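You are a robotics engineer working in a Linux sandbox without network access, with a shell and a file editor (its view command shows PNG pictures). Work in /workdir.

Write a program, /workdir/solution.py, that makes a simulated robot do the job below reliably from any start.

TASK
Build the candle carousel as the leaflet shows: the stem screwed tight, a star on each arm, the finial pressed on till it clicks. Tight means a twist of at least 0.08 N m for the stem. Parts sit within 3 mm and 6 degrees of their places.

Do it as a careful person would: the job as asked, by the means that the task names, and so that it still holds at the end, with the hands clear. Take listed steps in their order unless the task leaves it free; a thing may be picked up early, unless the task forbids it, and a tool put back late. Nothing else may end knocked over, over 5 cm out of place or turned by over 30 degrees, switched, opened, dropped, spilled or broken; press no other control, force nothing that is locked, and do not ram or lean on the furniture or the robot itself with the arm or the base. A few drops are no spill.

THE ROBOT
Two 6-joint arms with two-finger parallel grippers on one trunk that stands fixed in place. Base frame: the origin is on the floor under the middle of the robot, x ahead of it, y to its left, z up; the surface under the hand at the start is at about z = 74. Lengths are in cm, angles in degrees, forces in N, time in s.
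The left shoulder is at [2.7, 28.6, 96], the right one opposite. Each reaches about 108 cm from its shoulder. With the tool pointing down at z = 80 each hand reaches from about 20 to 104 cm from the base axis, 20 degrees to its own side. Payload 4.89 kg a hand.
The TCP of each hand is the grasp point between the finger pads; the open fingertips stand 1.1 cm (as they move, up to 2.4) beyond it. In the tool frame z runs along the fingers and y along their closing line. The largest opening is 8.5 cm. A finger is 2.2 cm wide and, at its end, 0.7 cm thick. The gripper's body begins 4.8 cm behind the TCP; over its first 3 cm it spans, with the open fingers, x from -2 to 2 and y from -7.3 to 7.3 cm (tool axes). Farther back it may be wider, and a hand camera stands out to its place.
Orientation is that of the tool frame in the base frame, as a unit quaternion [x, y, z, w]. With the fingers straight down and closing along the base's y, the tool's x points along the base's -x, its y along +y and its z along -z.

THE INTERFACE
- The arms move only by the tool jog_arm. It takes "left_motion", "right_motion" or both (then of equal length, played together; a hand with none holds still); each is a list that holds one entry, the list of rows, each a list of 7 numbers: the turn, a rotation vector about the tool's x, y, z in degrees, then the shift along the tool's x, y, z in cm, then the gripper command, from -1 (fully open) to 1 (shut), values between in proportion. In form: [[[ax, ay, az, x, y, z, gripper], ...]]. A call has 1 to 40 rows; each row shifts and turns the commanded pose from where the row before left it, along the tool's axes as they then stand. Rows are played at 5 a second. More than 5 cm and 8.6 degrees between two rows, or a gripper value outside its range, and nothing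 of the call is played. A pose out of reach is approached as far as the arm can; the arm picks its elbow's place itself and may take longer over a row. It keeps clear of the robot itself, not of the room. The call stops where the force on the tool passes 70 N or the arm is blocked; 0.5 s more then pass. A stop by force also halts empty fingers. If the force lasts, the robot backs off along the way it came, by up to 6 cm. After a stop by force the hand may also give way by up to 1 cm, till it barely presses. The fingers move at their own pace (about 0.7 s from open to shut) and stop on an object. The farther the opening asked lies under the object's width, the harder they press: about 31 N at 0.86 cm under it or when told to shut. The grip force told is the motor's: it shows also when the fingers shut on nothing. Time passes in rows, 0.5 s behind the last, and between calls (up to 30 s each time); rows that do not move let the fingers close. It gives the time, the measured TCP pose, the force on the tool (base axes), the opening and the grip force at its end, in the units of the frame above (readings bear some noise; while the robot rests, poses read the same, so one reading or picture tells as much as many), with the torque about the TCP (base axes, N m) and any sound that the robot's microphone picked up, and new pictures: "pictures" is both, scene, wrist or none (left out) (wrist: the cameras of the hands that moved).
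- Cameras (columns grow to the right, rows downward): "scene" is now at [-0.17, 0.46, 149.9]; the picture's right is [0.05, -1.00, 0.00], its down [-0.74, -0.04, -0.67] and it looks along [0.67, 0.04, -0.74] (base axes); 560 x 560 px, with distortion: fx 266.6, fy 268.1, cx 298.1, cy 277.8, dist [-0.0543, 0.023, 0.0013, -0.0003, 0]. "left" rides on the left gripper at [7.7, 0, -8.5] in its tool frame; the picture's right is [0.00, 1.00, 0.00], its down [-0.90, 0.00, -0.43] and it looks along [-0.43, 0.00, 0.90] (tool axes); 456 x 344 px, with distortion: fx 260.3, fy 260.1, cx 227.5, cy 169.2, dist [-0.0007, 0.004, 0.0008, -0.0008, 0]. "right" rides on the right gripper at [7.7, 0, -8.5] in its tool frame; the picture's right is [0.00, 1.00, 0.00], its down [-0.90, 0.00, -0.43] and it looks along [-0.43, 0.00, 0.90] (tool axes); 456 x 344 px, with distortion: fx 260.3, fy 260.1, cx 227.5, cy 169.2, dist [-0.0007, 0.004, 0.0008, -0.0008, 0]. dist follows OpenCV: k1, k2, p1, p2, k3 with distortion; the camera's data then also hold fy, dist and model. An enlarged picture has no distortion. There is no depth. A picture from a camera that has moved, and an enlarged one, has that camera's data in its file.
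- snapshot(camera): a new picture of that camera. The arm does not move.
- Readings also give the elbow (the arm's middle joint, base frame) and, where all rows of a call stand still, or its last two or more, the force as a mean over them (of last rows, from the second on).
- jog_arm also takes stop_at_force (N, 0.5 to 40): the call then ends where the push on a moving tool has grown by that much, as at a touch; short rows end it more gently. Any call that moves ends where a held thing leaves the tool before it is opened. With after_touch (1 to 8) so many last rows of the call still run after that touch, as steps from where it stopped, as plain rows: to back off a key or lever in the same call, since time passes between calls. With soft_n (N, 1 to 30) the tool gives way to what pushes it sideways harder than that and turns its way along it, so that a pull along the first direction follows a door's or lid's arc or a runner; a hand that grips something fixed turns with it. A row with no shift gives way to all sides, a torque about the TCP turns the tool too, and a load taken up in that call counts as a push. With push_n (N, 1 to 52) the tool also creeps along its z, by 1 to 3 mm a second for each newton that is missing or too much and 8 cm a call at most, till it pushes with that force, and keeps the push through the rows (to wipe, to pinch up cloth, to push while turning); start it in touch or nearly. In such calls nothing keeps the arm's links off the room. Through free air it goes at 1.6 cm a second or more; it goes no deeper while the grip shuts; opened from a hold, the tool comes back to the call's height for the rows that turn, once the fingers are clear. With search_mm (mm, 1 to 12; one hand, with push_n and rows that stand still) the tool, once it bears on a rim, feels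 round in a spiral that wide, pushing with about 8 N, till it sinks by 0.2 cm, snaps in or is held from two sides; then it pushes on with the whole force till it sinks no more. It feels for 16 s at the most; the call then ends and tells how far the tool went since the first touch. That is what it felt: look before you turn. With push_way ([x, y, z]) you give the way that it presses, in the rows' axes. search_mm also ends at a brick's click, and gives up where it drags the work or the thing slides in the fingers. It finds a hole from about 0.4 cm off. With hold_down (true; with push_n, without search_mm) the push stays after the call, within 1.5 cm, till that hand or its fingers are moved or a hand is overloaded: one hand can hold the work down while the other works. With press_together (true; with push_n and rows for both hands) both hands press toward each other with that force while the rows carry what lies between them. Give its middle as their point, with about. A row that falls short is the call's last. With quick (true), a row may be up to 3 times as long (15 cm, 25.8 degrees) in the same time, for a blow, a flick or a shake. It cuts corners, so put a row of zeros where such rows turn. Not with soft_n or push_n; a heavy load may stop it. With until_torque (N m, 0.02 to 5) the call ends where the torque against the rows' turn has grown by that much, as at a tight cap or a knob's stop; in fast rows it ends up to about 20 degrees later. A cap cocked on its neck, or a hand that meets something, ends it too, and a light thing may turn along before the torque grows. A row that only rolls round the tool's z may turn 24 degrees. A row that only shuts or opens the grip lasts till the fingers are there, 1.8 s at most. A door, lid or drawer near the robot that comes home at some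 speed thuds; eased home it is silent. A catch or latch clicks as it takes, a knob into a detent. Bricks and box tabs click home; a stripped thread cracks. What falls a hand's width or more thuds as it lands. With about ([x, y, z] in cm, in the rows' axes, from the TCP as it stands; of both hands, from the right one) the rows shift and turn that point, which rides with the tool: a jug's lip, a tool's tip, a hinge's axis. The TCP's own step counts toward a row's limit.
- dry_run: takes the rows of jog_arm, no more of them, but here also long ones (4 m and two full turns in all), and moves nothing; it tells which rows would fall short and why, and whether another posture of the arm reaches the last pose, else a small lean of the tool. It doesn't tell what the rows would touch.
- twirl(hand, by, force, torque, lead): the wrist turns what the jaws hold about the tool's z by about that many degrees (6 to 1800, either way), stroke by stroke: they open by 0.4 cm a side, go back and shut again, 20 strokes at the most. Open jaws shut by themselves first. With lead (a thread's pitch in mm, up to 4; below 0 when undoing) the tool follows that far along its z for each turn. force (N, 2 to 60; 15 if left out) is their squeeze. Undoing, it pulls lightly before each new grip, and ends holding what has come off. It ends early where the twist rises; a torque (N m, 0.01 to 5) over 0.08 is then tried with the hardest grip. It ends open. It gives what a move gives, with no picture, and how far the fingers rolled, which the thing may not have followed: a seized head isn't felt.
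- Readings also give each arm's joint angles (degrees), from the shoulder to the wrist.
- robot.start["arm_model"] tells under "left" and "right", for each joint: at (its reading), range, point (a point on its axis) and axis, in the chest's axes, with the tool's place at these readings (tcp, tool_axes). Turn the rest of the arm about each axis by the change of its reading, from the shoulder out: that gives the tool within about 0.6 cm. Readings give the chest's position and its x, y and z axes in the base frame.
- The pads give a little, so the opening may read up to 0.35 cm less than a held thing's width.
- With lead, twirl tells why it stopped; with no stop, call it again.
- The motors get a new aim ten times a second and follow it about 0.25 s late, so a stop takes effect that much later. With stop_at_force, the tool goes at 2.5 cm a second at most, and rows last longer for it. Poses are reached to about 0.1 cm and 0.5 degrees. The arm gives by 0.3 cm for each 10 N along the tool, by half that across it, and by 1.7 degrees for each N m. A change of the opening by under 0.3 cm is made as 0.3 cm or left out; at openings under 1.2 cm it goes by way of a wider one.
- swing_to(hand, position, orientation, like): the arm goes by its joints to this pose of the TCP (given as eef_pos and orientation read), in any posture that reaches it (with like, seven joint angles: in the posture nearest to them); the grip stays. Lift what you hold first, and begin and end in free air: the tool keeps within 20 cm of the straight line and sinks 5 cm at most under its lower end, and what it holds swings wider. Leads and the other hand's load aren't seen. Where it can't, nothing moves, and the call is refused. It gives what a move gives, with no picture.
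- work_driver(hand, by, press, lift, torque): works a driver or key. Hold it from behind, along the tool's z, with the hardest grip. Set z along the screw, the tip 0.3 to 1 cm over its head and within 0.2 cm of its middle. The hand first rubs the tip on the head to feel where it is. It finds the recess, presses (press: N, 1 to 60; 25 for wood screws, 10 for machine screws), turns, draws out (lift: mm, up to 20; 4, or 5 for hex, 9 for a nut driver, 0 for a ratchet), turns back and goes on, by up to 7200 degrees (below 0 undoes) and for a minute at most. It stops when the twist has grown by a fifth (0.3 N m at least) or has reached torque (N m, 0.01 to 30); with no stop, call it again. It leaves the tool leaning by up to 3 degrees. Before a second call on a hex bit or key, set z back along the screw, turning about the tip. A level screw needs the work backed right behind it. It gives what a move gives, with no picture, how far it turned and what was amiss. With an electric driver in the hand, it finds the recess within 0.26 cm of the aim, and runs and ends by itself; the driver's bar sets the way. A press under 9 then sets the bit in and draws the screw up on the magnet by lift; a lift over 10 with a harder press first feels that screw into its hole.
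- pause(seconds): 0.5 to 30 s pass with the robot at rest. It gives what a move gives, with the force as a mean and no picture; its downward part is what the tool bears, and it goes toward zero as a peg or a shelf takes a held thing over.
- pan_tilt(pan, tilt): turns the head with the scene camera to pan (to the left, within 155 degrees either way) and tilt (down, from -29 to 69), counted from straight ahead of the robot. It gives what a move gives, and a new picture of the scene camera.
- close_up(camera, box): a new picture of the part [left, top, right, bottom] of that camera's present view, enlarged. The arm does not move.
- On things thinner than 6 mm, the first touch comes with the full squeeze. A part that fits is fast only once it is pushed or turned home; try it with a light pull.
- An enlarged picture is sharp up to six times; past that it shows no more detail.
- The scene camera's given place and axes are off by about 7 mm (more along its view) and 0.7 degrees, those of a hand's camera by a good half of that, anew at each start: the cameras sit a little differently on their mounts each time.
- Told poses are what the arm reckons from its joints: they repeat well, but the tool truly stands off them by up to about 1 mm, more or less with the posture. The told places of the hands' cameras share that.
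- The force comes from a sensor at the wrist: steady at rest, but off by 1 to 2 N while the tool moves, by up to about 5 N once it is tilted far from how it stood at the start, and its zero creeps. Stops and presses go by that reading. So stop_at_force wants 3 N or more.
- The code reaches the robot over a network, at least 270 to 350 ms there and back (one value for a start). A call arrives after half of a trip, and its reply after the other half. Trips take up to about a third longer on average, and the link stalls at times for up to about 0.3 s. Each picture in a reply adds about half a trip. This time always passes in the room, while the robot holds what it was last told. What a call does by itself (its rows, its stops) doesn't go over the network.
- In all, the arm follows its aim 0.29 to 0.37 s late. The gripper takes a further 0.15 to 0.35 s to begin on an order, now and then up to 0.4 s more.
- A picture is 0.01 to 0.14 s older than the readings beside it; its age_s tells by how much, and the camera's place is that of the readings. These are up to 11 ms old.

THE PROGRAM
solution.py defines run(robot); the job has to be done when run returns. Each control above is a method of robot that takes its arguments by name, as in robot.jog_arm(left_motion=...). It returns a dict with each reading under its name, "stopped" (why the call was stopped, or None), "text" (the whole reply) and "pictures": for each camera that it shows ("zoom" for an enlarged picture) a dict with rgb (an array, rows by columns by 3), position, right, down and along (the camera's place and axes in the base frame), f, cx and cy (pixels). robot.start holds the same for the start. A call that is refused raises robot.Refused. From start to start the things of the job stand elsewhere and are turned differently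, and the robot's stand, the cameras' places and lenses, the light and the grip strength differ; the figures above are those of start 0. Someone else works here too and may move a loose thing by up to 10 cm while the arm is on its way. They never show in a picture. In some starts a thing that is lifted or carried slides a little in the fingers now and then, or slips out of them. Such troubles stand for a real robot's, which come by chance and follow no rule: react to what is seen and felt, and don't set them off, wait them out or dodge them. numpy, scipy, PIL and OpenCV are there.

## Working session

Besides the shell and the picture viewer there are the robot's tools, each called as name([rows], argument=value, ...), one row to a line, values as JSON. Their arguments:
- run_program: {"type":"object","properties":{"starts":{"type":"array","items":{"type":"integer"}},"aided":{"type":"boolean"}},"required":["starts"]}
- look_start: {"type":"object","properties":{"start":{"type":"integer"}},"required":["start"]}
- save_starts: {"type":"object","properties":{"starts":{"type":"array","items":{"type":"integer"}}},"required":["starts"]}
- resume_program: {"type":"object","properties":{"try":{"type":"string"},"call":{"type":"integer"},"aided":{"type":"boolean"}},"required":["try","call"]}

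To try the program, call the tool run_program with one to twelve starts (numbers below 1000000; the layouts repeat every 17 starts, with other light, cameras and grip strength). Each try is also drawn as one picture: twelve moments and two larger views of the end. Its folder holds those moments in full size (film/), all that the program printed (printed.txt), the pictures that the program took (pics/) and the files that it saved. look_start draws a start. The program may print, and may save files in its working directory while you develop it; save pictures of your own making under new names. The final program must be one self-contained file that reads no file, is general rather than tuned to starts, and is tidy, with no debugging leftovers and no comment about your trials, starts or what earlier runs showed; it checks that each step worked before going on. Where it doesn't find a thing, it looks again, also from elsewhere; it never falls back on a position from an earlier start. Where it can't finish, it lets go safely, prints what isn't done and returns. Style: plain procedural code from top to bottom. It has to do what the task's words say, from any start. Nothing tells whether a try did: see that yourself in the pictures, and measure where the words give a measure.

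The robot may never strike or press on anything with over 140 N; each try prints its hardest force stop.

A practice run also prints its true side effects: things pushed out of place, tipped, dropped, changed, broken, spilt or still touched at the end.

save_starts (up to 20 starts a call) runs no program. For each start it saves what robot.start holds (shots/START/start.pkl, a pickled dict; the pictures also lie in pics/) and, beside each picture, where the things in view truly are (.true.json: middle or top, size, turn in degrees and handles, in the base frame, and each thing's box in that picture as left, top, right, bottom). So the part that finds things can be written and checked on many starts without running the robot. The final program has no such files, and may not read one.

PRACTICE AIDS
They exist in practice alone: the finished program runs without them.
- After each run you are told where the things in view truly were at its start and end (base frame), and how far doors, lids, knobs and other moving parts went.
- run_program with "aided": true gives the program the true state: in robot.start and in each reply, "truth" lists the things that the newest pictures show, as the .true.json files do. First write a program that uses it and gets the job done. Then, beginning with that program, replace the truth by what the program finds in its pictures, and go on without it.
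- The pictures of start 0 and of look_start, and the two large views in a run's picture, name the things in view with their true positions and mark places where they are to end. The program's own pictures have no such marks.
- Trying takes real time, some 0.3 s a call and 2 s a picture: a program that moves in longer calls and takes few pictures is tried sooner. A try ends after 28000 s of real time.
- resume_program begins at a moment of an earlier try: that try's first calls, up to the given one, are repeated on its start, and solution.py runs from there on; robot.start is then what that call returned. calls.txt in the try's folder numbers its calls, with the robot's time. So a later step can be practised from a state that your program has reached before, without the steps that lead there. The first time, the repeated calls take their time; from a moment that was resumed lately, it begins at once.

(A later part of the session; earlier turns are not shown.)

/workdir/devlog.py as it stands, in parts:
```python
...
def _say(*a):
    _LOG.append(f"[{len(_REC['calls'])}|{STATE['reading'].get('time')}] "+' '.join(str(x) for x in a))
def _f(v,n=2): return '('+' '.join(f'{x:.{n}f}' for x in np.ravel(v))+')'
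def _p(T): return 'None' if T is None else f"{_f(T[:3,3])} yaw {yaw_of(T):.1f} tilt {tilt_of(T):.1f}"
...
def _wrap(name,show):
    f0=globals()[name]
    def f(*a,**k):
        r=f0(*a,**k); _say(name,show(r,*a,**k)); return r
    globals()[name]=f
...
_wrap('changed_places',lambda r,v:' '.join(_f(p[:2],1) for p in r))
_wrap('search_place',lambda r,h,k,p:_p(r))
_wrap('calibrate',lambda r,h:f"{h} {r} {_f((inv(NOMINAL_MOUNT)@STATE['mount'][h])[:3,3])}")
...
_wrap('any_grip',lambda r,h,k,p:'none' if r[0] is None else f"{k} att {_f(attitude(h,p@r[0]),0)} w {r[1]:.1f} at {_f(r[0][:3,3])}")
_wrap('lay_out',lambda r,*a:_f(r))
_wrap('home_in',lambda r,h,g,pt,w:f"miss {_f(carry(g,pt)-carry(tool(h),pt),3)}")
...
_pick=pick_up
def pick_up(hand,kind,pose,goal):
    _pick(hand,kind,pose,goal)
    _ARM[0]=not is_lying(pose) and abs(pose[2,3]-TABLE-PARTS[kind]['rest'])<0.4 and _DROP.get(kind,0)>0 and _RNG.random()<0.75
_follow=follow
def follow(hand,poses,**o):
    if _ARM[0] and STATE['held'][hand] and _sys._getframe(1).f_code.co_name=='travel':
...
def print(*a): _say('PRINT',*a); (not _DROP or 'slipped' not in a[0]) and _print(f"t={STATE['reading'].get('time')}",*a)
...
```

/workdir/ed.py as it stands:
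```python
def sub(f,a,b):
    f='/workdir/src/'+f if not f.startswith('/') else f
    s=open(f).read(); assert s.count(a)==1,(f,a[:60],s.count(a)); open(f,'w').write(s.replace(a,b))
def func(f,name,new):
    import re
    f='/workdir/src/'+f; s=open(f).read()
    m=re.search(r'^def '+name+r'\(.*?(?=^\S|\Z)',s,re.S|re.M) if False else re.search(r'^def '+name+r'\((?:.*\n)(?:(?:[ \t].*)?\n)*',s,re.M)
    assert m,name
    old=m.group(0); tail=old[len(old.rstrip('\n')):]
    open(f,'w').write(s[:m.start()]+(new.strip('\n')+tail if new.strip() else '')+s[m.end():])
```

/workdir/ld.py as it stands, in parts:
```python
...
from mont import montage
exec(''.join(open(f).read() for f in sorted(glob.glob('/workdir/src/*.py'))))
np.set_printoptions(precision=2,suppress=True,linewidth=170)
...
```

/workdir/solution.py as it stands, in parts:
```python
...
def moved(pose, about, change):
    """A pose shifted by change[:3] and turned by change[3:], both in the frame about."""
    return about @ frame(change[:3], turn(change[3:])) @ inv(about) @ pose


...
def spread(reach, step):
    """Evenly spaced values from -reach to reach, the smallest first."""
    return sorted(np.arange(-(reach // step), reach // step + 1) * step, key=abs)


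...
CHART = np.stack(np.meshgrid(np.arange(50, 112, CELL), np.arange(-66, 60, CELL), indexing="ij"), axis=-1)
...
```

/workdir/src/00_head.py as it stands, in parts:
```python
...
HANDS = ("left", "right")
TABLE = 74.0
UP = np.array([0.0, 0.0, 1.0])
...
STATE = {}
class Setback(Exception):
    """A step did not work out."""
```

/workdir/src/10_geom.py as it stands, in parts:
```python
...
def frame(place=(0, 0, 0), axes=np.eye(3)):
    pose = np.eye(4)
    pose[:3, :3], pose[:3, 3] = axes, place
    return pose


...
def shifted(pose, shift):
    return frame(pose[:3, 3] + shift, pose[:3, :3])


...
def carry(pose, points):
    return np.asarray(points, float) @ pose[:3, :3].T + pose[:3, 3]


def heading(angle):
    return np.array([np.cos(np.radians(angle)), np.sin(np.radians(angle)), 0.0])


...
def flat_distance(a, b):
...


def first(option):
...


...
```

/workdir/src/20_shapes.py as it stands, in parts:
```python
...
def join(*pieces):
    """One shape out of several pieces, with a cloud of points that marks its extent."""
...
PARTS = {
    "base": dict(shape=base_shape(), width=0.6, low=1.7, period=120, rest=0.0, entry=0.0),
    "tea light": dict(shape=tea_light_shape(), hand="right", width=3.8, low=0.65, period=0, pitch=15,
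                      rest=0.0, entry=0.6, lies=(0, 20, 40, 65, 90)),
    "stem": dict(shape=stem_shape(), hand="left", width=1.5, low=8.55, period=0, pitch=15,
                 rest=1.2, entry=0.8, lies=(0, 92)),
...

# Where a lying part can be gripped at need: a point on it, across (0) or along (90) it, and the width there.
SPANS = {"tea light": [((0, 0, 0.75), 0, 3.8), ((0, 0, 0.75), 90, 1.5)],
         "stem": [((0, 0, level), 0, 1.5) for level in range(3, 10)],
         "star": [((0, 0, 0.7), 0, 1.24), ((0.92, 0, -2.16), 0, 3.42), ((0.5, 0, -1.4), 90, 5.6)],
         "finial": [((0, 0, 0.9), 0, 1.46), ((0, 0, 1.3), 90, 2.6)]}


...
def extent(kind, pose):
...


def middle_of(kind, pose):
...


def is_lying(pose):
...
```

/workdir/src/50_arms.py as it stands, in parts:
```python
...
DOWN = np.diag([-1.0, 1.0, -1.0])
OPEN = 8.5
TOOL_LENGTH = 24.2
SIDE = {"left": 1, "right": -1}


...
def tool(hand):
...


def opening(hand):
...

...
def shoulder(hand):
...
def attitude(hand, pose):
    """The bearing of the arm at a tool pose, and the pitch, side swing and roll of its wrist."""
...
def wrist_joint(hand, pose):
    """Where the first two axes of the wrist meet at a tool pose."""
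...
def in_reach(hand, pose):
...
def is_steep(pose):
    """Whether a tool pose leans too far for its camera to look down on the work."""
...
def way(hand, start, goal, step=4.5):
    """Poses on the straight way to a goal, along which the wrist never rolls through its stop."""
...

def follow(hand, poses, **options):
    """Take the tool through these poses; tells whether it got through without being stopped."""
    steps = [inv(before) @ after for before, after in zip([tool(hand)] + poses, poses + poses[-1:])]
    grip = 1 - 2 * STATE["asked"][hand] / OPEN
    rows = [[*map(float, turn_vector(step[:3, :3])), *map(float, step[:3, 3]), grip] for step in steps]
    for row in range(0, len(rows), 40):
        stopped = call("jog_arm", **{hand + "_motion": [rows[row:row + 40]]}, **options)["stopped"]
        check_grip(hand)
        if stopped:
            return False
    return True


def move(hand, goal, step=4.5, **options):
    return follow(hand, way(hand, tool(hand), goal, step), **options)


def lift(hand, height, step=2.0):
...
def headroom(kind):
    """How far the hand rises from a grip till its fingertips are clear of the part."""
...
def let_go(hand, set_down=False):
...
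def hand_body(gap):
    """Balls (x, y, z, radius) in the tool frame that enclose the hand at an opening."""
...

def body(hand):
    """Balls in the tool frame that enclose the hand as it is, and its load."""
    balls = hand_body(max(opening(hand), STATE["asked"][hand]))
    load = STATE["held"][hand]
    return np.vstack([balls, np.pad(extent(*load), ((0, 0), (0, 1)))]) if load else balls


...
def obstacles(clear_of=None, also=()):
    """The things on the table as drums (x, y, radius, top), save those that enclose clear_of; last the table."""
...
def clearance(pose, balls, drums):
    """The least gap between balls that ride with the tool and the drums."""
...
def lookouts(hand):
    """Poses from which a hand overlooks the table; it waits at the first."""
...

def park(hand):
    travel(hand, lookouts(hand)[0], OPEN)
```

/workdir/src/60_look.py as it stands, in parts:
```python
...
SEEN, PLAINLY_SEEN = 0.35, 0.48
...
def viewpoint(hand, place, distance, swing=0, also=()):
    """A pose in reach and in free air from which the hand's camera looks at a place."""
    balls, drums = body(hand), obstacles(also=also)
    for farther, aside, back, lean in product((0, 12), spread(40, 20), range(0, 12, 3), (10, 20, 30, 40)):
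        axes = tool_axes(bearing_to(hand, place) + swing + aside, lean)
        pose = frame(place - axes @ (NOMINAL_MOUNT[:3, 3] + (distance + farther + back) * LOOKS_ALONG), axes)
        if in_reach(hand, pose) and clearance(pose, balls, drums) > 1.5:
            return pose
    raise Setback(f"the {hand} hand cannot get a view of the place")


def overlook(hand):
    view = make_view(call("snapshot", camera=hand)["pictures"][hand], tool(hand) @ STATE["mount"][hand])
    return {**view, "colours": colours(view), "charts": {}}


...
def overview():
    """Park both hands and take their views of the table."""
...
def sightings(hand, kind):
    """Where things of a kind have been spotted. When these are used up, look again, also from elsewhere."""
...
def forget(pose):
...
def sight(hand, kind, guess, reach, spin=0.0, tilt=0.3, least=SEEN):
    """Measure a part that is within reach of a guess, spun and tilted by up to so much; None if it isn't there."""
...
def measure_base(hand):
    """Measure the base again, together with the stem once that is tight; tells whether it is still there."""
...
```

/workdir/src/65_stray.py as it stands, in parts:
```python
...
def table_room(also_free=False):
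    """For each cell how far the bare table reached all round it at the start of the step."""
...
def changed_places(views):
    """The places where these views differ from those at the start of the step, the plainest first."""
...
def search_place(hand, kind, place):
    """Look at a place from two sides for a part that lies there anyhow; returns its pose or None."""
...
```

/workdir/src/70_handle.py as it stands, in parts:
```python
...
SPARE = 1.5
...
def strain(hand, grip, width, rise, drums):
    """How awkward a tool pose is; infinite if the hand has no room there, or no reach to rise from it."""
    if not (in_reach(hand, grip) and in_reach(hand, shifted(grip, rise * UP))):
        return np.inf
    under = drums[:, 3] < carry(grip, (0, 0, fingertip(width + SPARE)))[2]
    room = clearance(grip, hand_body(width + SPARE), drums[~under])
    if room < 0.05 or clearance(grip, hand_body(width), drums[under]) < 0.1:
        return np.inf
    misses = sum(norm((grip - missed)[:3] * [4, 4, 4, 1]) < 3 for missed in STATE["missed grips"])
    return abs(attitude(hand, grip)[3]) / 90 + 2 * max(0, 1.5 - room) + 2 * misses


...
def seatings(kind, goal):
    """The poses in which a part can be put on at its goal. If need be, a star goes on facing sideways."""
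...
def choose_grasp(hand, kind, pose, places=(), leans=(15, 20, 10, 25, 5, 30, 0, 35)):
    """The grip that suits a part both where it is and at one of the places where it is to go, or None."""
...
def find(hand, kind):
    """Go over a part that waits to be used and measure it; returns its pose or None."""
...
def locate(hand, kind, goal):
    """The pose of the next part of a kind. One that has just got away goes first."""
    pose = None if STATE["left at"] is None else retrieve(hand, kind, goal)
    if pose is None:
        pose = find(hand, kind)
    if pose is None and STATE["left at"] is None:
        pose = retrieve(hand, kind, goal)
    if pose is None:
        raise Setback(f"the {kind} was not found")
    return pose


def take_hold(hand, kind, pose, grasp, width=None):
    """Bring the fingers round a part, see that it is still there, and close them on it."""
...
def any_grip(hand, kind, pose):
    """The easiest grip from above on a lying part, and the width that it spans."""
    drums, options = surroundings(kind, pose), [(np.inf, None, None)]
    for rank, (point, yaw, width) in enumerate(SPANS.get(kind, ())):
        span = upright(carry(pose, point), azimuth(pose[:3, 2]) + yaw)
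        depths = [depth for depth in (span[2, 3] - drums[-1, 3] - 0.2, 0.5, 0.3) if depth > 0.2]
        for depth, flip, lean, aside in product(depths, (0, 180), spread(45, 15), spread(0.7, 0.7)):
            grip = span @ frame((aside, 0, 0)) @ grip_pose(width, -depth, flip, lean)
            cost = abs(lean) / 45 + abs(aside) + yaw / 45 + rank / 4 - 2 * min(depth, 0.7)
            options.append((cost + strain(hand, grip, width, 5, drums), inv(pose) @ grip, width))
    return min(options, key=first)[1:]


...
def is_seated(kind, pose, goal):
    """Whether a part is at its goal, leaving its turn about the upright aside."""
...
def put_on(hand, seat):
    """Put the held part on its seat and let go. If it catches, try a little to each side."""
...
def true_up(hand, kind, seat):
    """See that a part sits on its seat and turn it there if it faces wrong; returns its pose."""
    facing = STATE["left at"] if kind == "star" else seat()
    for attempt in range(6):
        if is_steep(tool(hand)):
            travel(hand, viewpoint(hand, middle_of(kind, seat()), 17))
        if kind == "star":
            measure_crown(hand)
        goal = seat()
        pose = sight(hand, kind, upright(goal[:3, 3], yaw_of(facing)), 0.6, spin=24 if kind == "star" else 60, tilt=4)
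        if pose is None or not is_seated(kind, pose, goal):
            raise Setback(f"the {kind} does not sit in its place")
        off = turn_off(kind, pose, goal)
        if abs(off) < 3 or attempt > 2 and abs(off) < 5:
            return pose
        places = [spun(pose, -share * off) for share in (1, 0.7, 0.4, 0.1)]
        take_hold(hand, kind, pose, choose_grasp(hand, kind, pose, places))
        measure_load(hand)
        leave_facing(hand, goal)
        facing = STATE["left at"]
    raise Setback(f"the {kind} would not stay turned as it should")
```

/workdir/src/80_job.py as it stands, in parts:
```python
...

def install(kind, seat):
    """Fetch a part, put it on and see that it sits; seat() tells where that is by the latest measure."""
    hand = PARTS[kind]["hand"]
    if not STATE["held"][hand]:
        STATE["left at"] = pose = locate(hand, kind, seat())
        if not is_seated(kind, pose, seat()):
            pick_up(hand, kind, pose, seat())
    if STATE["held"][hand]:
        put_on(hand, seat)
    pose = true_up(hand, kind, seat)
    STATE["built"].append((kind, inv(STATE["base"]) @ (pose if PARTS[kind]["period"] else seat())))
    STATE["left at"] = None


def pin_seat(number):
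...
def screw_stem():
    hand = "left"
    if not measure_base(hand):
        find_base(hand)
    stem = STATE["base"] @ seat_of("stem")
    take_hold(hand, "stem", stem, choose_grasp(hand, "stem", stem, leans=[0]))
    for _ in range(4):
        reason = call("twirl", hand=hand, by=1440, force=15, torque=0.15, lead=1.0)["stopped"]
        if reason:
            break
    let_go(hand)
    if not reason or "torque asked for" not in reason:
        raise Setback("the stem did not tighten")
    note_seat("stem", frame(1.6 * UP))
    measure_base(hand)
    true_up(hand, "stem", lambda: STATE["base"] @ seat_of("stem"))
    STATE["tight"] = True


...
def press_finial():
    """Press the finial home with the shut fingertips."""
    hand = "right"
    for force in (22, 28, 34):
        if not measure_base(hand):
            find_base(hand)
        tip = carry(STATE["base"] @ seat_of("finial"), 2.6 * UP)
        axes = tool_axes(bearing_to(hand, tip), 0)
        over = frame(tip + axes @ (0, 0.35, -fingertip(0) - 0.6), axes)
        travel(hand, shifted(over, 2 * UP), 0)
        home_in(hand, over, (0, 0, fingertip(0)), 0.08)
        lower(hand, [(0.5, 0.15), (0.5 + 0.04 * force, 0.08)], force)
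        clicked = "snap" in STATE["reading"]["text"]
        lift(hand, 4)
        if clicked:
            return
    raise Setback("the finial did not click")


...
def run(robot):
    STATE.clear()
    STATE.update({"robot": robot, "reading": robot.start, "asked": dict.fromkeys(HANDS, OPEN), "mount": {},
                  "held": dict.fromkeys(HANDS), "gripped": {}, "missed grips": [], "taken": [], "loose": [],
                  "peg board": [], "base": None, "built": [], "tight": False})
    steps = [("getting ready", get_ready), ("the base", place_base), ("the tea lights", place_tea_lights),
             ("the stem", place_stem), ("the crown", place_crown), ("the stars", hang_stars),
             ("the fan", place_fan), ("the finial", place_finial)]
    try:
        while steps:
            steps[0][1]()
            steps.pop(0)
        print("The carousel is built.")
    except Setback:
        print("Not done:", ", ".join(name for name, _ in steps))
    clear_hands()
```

```bash
cd /workdir && python3 - <<'E'
from ed import *
f='50_arms.py'
sub(f,'''def body(hand):
    """Balls in the tool frame that enclose the hand as it is, and its load."""
    balls = hand_body(max(opening(hand), STATE["asked"][hand]))
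    load = STATE["held"][hand]
''','''def arm_body(hand, pose):
    """Balls in the tool frame that enclose the forearm and the wrist at a tool pose."""
    joint, leftward = wrist_joint(hand, pose), heading(attitude(hand, pose)[0] + 90)
    end = joint + 13.3 * SIDE[hand] * leftward
    span = end - shoulder(hand)
    share = 0.5 + (UPPER_ARM ** 2 - FOREARM ** 2) / (2 * span @ span)
    bend = np.sqrt(max(UPPER_ARM ** 2 / (span @ span) - share ** 2, 0))
    elbow = shoulder(hand) + share * span + bend * np.cross(span, leftward)
    centres = np.vstack([np.linspace(elbow, end, 9), np.linspace(end, joint, 4)[1:]])
    return np.pad(carry(inv(pose), centres), ((0, 0), (0, 1)), constant_values=5.5)


def body(hand, pose):
    """Balls in the tool frame that enclose the arm at a tool pose, the hand as it is, and its load."""
    balls = np.vstack([arm_body(hand, pose), hand_body(max(opening(hand), STATE["asked"][hand]))])
    load = STATE["held"][hand]
''')
sub(f,'''TOOL_LENGTH = 24.2
SIDE = {"left": 1, "right": -1}
''','''UPPER_ARM, FOREARM, TOOL_LENGTH = 42.5, 39.2, 24.2
SIDE = {"left": 1, "right": -1}
OTHER = {"left": "right", "right": "left"}
''')
func(f,'travel','''
def make_way(hand, poses):
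    """Send the other hand aside if this arm would come near it at these tool poses."""
    other = OTHER[hand]
    aside, theirs = frame((56, 52 * SIDE[other], 108), DOWN), body(other, tool(other))
    for pose in poses if flat_distance(tool(other)[:3, 3], aside[:3, 3]) > 2 else ():
        mine = body(hand, pose)
        apart = norm(carry(pose, mine[:, :3])[:, None] - carry(tool(other), theirs[:, :3]), axis=2)
        if np.min(apart - mine[:, 3:] - theirs[:, 3]) < 5:
            STATE["asked"][other] = OPEN
            follow(other, route(other, aside)[::-3][::-1])
            return


def route(hand, goal, also=()):
    """Poses on a way to a goal that rises over what is in the way. A load stays low for as long as it can."""
    start, drums, loaded = tool(hand), obstacles(also=also), STATE["held"][hand] is not None
    line, levels = [start] + way(hand, start, goal, 1.5), []
    for pose in line:
        raised = shifted(pose, min(start[2, 3] - pose[2, 3], 0) * UP) if loaded else pose
        while raised[2, 3] < 116 and clearance(raised, body(hand, raised), drums) < 1.5:
            raised = shifted(raised, 0.5 * UP)
        levels.append(raised[2, 3])
    levels = [max(levels[max(k - 1, 0):k + 2]) for k in range(len(line))]
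    levels = np.minimum(np.maximum.accumulate(levels), np.maximum.accumulate(levels[::-1])[::-1])
    corners = [start] + [shifted(pose, (level - pose[2, 3]) * UP) for pose, level in zip(line, levels)] + [goal]
    return [pose for before, after in zip(corners, corners[1:]) for pose in way(hand, before, after, 1.5)]


def travel(hand, goal, gap=None, also=()):
    """Go to a goal in free air: slowly with a load, else with the fingers going to a gap on the way."""
    loaded = STATE["held"][hand] is not None
    if gap is not None and not loaded:
        STATE["asked"][hand] = min(gap, OPEN)
    poses = route(hand, goal, also)
    make_way(hand, poses[::-3])
    if not follow(hand, poses if loaded else poses[::-3][::-1]) or norm(tool(hand)[:3, 3] - goal[:3, 3]) > 1.0:
        raise Setback(f"the {hand} hand did not get where it was sent")
''')
sub('60_look.py','''    balls, drums = body(hand), obstacles(also=also)
''','''    drums = obstacles(also=also)
''')
sub('60_look.py','clearance(pose, balls, drums) > 1.5','clearance(pose, body(hand, pose), drums) > 1.5')
sub('70_handle.py','''    if room < 0.05 or clearance(grip, hand_body(width), drums[under]) < 0.1:
        return np.inf
''','''    if room < 0.05 or clearance(grip, hand_body(width), drums[under]) < 0.1:
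        return np.inf
    if clearance(grip, arm_body(hand, grip), drums) < 1:
        return np.inf
''')
E
cat > t_arm.py <<'E'
from ld import *
err=[]; near=[]
for run in ['018_start4','018_start12','018_start0','015_start4','015_start12']:
    rec=pickle.load(open(f'runs/{run}/rec.pkl','rb'))
    STATE['asked']=dict(left=0,right=0); STATE['held']=dict(left=None,right=None); g=[]
    for k,(c,a,r) in enumerate(rec['calls']):
        if 'left_eef_pos' not in r: continue
        STATE['reading']=r
        for h in HANDS:
            err.append(carry(tool(h),arm_body(h,tool(h))[0,:3])-r[h+'_elbow'])
        A,B=(body(h,tool(h)) for h in HANDS)
        d=np.min(norm(carry(tool('left'),A[:,:3])[:,None]-carry(tool('right'),B[:,:3]),axis=2)-A[:,3:]-B[:,3])
        g.append((round(d,1),k,(r['stopped'] or '')[:60] if 'other' in (r['stopped'] or '')+r['text'] else ''))
    print(run,sorted(g)[:4],[x for x in g if x[2]][:4], np.mean([x[0]<5 for x in g]))
err=np.array(err); print(np.percentile(np.abs(err),[50,95,100],axis=0))
E
python3 t_arm.py; grep -h "other arm" runs/018_*/log.txt | head -5 | cut -c1-220; grep -l "other arm" runs/018_*/log.txt
```

```text
018_start4 [(np.float64(4.6), 298, ''), (np.float64(4.6), 299, ''), (np.float64(4.7), 295, ''), (np.float64(4.7), 300, '')] [] 0.013245033112582781
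018_start12 [(np.float64(3.8), 309, ''), (np.float64(4.0), 316, ''), (np.float64(4.6), 260, ''), (np.float64(4.6), 306, '')] [] 0.011834319526627219
018_start0 [(np.float64(5.7), 258, ''), (np.float64(7.5), 265, ''), (np.float64(7.5), 267, ''), (np.float64(7.6), 266, '')] [] 0.0
015_start4 [(np.float64(5.7), 189, ''), (np.float64(5.7), 191, ''), (np.float64(5.7), 193, ''), (np.float64(5.7), 194, '')] [] 0.0
015_start12 [(np.float64(4.7), 139, ''), (np.float64(4.7), 140, ''), (np.float64(4.7), 141, ''), (np.float64(4.7), 142, '')] [] 0.054878048780487805
[[0.05 0.68 0.03]
 [0.31 0.72 0.06]
 [0.47 0.75 0.57]]
[339|810.5]     jog_arm r (70.67 2.89 95.29) F (-0.5 -1.9 0.5) gap 1.25  ['right hand out of reach, approached as far as the arm can: row 38 (row 38: the arm would meet the other arm; short by 0.5 cm and 2.0 degrees)']
[340|812.8]     jog_arm r (70.67 2.89 95.29) F (-0.4 -1.9 0.5) gap 1.25  ['right hand out of reach, approached as far as the arm can: row 7 (row 7: the arm would meet the other arm; short by 0.5 cm and 2.0 degrees)']
[345|842.7]     jog_arm r (70.68 2.87 95.35) F (0.3 -2.2 0.2) gap 1.25  ['right hand out of reach, approached as far as the arm can: row 38 (row 38: the arm would meet the other arm; short by 0.5 cm and 2.0 degrees)']
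[346|845.2]     jog_arm r (70.68 2.87 95.35) F (0.6 -2.3 0.1) gap 1.25  ['right hand out of reach, approached as far as the arm can: row 8 (row 8: the arm would meet the other arm; short by 0.5 cm and 2.0 degrees)']
runs/018_start2/log.txt
```

```bash
cd /workdir && sed -i "s/for run in \[.*\]:/for run in ['018_start2']:/" t_arm.py && python3 t_arm.py
```

```text
018_start2 [(np.float64(-1.1), 338, ''), (np.float64(-1.1), 339, ''), (np.float64(-1.1), 344, ''), (np.float64(-1.1), 345, '')] [] 0.02092050209205021
[[0.05 0.68 0.03]
 [0.35 0.73 0.06]
 [0.39 0.74 0.11]]
```

```bash
cd /workdir && python3 - <<'E'
from ed import *
f='50_arms.py'
sub(f,'''def follow(hand, poses, **options):
    """Take the tool through these poses; tells whether it got through without being stopped."""
''','''def play(hand, poses, **options):
    """Take the tool through these poses; tells whether it got through without being stopped."""
''')
sub(f,'''def move(hand, goal, step=4.5, **options):
''','''def follow(hand, poses, **options):
    make_way(hand, poses[::-2])
    return play(hand, poses, **options)


def move(hand, goal, step=4.5, **options):
''')
sub(f,"            follow(other, route(other, aside)[::-3][::-1])\n","            play(other, route(other, aside)[::-3][::-1])\n")
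sub(f,"    make_way(hand, poses[::-3])\n","")
sub(f,"theirs[:, 3]) < 5:","theirs[:, 3]) < 3:")
f='65_stray.py'
func(f,'retrieve','''
def hands_for(kind, place):
    """Both hands, first the one that is better placed for a part that lies at a place."""
    hand = PARTS[kind]["hand"]
    return (hand, OTHER[hand]) if SIDE[hand] * place[1] > -8 else (OTHER[hand], hand)


def retrieve(kind, goal):
    """Look for a part that has got away: on its seat, where it was taken, and wherever the table has changed."""
    last, places = STATE["left at"], changed_places(overview())
    if last is not None:
        places.append(np.array([*last[:2, 3], TABLE + 0.8]))
        for guess in [goal] + [pose for _, pose in STATE["taken"][-1:]]:
            if flat_distance(guess[:3, 3], last[:3, 3]) < 6:
                hand = hands_for(kind, guess[:3, 3])[0]
                travel(hand, viewpoint(hand, middle_of(kind, guess), 17))
                pose = sight(hand, kind, guess, 1.0, spin=120, tilt=4, least=PLAINLY_SEEN)
                if pose is not None:
                    return pose
    for place in places:
        with suppress(Setback):
            pose = search_place(hands_for(kind, place)[0], kind, place)
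            if pose is not None:
                return pose
    return None


''')
f='70_handle.py'
func(f,'locate','''
def locate(kind, goal):
    """The pose of the next part of a kind. One that has just got away goes first."""
    pose = None if STATE["left at"] is None else retrieve(kind, goal)
    if pose is None:
        pose = find(PARTS[kind]["hand"], kind)
    if pose is None and STATE["left at"] is None:
        pose = retrieve(kind, goal)
    if pose is None:
        raise Setback(f"the {kind} was not found")
    return pose
''')
E
tail -c 200 src/65_stray.py | cat -A | tail -5; head -3 src/70_handle.py
```

```text
        with suppress(Setback):$
            pose = search_place(hands_for(kind, place)[0], kind, place)$
            if pose is not None:$
                return pose$
    return None$
# ---------------------------------------------------------------- taking and placing parts

SPARE = 1.5
```

```bash
cd /workdir && python3 - <<'E'
from ed import *
f='50_arms.py'
sub(f,'''    """Go to a goal in free air: slowly with a load, else with the fingers going to a gap on the way."""
    loaded = STATE["held"][hand] is not None
''','''    """Go to a goal in free air: slowly with a load, else with the fingers going to a gap on the way."""
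    if STATE["at work"] == OTHER[hand]:
        park(OTHER[hand])
    STATE["at work"], loaded = hand, STATE["held"][hand] is not None
''')
func(f,'park','''
def park(hand):
    travel(hand, lookouts(hand)[0], OPEN)
    STATE["at work"] = None
''')
sub('80_job.py','"peg board": [], "base": None,','"at work": None, "peg board": [], "base": None,')
sub('60_look.py','''def overlook(hand):''','''def face(hand, place, distance=17):
    """Bring a hand's camera to bear on a place, unless the hand is over it already."""
    if is_steep(tool(hand)) or flat_distance(tool(hand)[:3, 3], place) > 6:
        travel(hand, viewpoint(hand, place, distance))


def overlook(hand):''')
func('65_stray.py','hands_for','''
def hands_for(kind, place):
    """The hands that can work at a place, first the one that is better placed for a part there."""
    hands = sorted(HANDS, key=lambda hand: -SIDE[hand] * place[1] - 16 * (hand == PARTS[kind]["hand"]))
    return [hand for hand in hands if SIDE[hand] * place[1] > -20]
''')
sub('20_shapes.py','''# Where a lying part can be gripped at need: a point on it, across (0) or along (90) it, and the width there.
SPANS = {"tea light": [((0, 0, 0.75), 0, 3.8), ((0, 0, 0.75), 90, 1.5)],
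         "stem": [((0, 0, level), 0, 1.5) for level in range(3, 10)],
         "star": [((0, 0, 0.7), 0, 1.24), ((0.92, 0, -2.16), 0, 3.42), ((0.5, 0, -1.4), 90, 5.6)],
         "finial": [((0, 0, 0.9), 0, 1.46), ((0, 0, 1.3), 90, 2.6)]}
''','''# Where a lying part can be gripped at need: a point on it, across (0) or along (90) it, the
# width there, and how much that grip is to be avoided.
SPANS = {"tea light": [((0, 0, 0.75), 0, 3.8, 0), ((0, 0, 0.75), 90, 1.5, 2)],
         "stem": [((0, 0, level), 0, 1.5, level / 4) for level in range(3, 10)],
         "star": [((0, 0, 0.7), 0, 1.24, 0), ((0.5, 0, -1.4), 90, 5.6, 2.5), ((0.92, 0, -2.16), 0, 3.42, 6)],
         "finial": [((0, 0, 0.9), 0, 1.46, 0), ((0, 0, 1.3), 90, 2.6, 2)]}
''')
f='70_handle.py'
sub(f,"    for rank, (point, yaw, width) in enumerate(SPANS.get(kind, ())):\n","    for point, yaw, width, drawback in SPANS.get(kind, ()):\n")
sub(f,"cost = abs(lean) / 45 + abs(aside) + yaw / 45 + rank / 4 - 2 * min(depth, 0.7)","cost = drawback + abs(lean) / 45 + abs(aside) - 2 * min(depth, 0.7)")
func(f,'find','''
def choose_hand(kind, pose, goal):
    """The hand that can take a part to its goal, and its grip; None for both if neither can."""
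    for hand in hands_for(kind, middle_of(kind, pose)):
        grasp = choose_grasp(hand, kind, pose, seatings(kind, goal))
        if grasp is not None:
            return hand, grasp
    return None, None


def find(kind):
    """Go over a part that waits to be used and measure it; returns its pose or None."""
    for guess in sightings(PARTS[kind]["hand"], kind):
        for hand in hands_for(kind, middle_of(kind, guess)):
            grasp = choose_grasp(hand, kind, guess)
            if grasp is not None:
                travel(hand, shifted(guess @ grasp, (headroom(kind) + 3.5) * UP), PARTS[kind]["width"] + SPARE)
                pose = sight(hand, kind, guess, 1.4, spin=60 if kind == "fan" else 16)
                forget(guess)
                if pose is not None:
                    return pose
                break
    return None
''')
sub(f,'pose = find(PARTS[kind]["hand"], kind)','pose = find(kind)')
func(f,'lay_out','''
def lay_out(kind, pose, goal):
    """Move a part that lies awkwardly to a free place, turned so that it can be taken; returns its new pose."""
    middle, drums, free = middle_of(kind, pose), obstacles(), CHART[::5, ::5][table_room()[::5, ::5] > 5]
    balls, drop = np.pad(PARTS[kind]["shape"]["points"], ((0, 0), (0, 1))), TABLE - extent(kind, pose)[:, 2].min()
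    for hand in hands_for(kind, middle):
        grasp, width = any_grip(hand, kind, pose)
        places = [] if grasp is None else sorted(free, key=lambda place: flat_distance(place, (70, 22 * SIDE[hand])))
        for place, yaw in product(places[:60], spread(180, 45)):
            there = moved(pose, frame(middle), [*(place - middle[:2]), drop, 0, 0, yaw])
            if (clearance(there, balls, drums[:-1]) > 3 and in_reach(hand, there @ grasp)
                    and choose_grasp(hand, kind, there, seatings(kind, goal)) is not None):
                take_hold(hand, kind, pose, grasp, width)
                travel(hand, shifted(there @ grasp, 1.6 * UP))
                let_go(hand, set_down=True)
                return search_place(hand, kind, middle_of(kind, there))
    # Others of its kind go first then, which makes room.
    STATE["left at"] = None
    STATE["loose"].append((kind, pose))
    raise Setback(f"no grip on the {kind} is in reach")
''')
func(f,'pick_up','''
def pick_up(kind, pose, goal):
    """Take a part with a hand and a grip that suit its goal, and draw it off what it rests on."""
    hand, grasp = choose_hand(kind, pose, goal)
    if hand is None and is_lying(pose):
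        pose = lay_out(kind, pose, goal)
        if pose is None:
            raise Setback(f"the {kind} did not stay where it was laid")
        hand, grasp = choose_hand(kind, pose, goal)
    take_hold(hand, kind, pose, grasp)
    STATE["taken"].append((kind, pose))
    height = extent(kind, pose)[:, 2].min() - TABLE
    lift(hand, 1.7 if height < 0.6 else 2.6 if height < 6 else PARTS[kind]["entry"] + 1, 0.6)
    if kind == "star" and not is_lying(pose):
        move(hand, shifted(tool(hand), 3 * pose[:3, 0]), 1.5)
''')
sub(f,'''        if is_steep(tool(hand)):
            travel(hand, viewpoint(hand, middle_of(kind, seat()), 17))
        if kind == "star":
''','''        face(hand, middle_of(kind, seat()))
        if kind == "star":
''')
f='80_job.py'
func(f,'install','''
def install(kind, seat):
    """Fetch a part, put it on and see that it sits; seat() tells where that is by the latest measure."""
    if not any(STATE["held"].values()):
        STATE["left at"] = pose = locate(kind, seat())
        if not is_seated(kind, pose, seat()):
            pick_up(kind, pose, seat())
    hand = STATE["at work"]
    if STATE["held"][hand]:
        put_on(hand, seat)
    pose = true_up(hand, kind, seat)
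    STATE["built"].append((kind, inv(STATE["base"]) @ (pose if PARTS[kind]["period"] else seat())))
    STATE["left at"] = None
''')
sub(f,'''    hand = "left"
    if not measure_base(hand):
''','''    hand = "left"
    face(hand, carry(STATE["base"], 6 * UP), 22)
    if not measure_base(hand):
''')
sub(f,'''    for force in (22, 28, 34):
        if not measure_base(hand):
''','''    for force in (22, 28, 34):
        face(hand, carry(STATE["base"], 12 * UP), 20)
        if not measure_base(hand):
''')
sub('/workdir/devlog.py','''def pick_up(hand,kind,pose,goal):
    _pick(hand,kind,pose,goal)''','''def pick_up(kind,pose,goal):
    _pick(kind,pose,goal)''')
sub('/workdir/devlog.py',"_wrap('lay_out',lambda r,*a:_f(r))","_wrap('lay_out',lambda r,*a:_p(r))\n_wrap('choose_hand',lambda r,*a:r[0])")
sub('/workdir/devlog.py',"_wrap('search_place',lambda r,h,k,p:_p(r))","_wrap('search_place',lambda r,h,k,p:_p(r)+' '+h)")
sub('/workdir/devlog.py','''_follow=follow
''','''_play=play
def play(hand,poses,**o):
    if _sys._getframe(1).f_code.co_name=='make_way': _say('MAKE WAY',hand)
    return _play(hand,poses,**o)
_follow=follow
''')
E
cat > mk.sh <<'E'
#!/bin/sh
# dev build: sources + logging wrapper;  "./mk.sh final" leaves the wrapper out; "./mk.sh drop 'star=2,stem=1'" forces drops
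cd /workdir
python3 -c "
import glob
open('solution.py','w').write('\n\n\n'.join(open(f).read().strip('\n') for f in sorted(glob.glob('src/*.py')))+'\n')"
if [ "$1" != final ]; then sed "s/_DROP=dict(%s)/_DROP=dict($2)/" devlog.py >> solution.py; fi; python3 -c "import solution"
E
sed -i "s/^exec(''.join(/exec('\\\\n'.join(/" ld.py; ./mk.sh; grep -n "at work" solution.py; python3 -m pyflakes solution.py 2>&1 | head
```

```text
811:    if STATE["at work"] == OTHER[hand]:
813:    STATE["at work"], loaded = hand, STATE["held"][hand] is not None
829:    STATE["at work"] = None
1494:    hand = STATE["at work"]
1627:                  "at work": None, "peg board": [], "base": None, "built": [], "tight": False})
python3.13: No module named pyflakes
```

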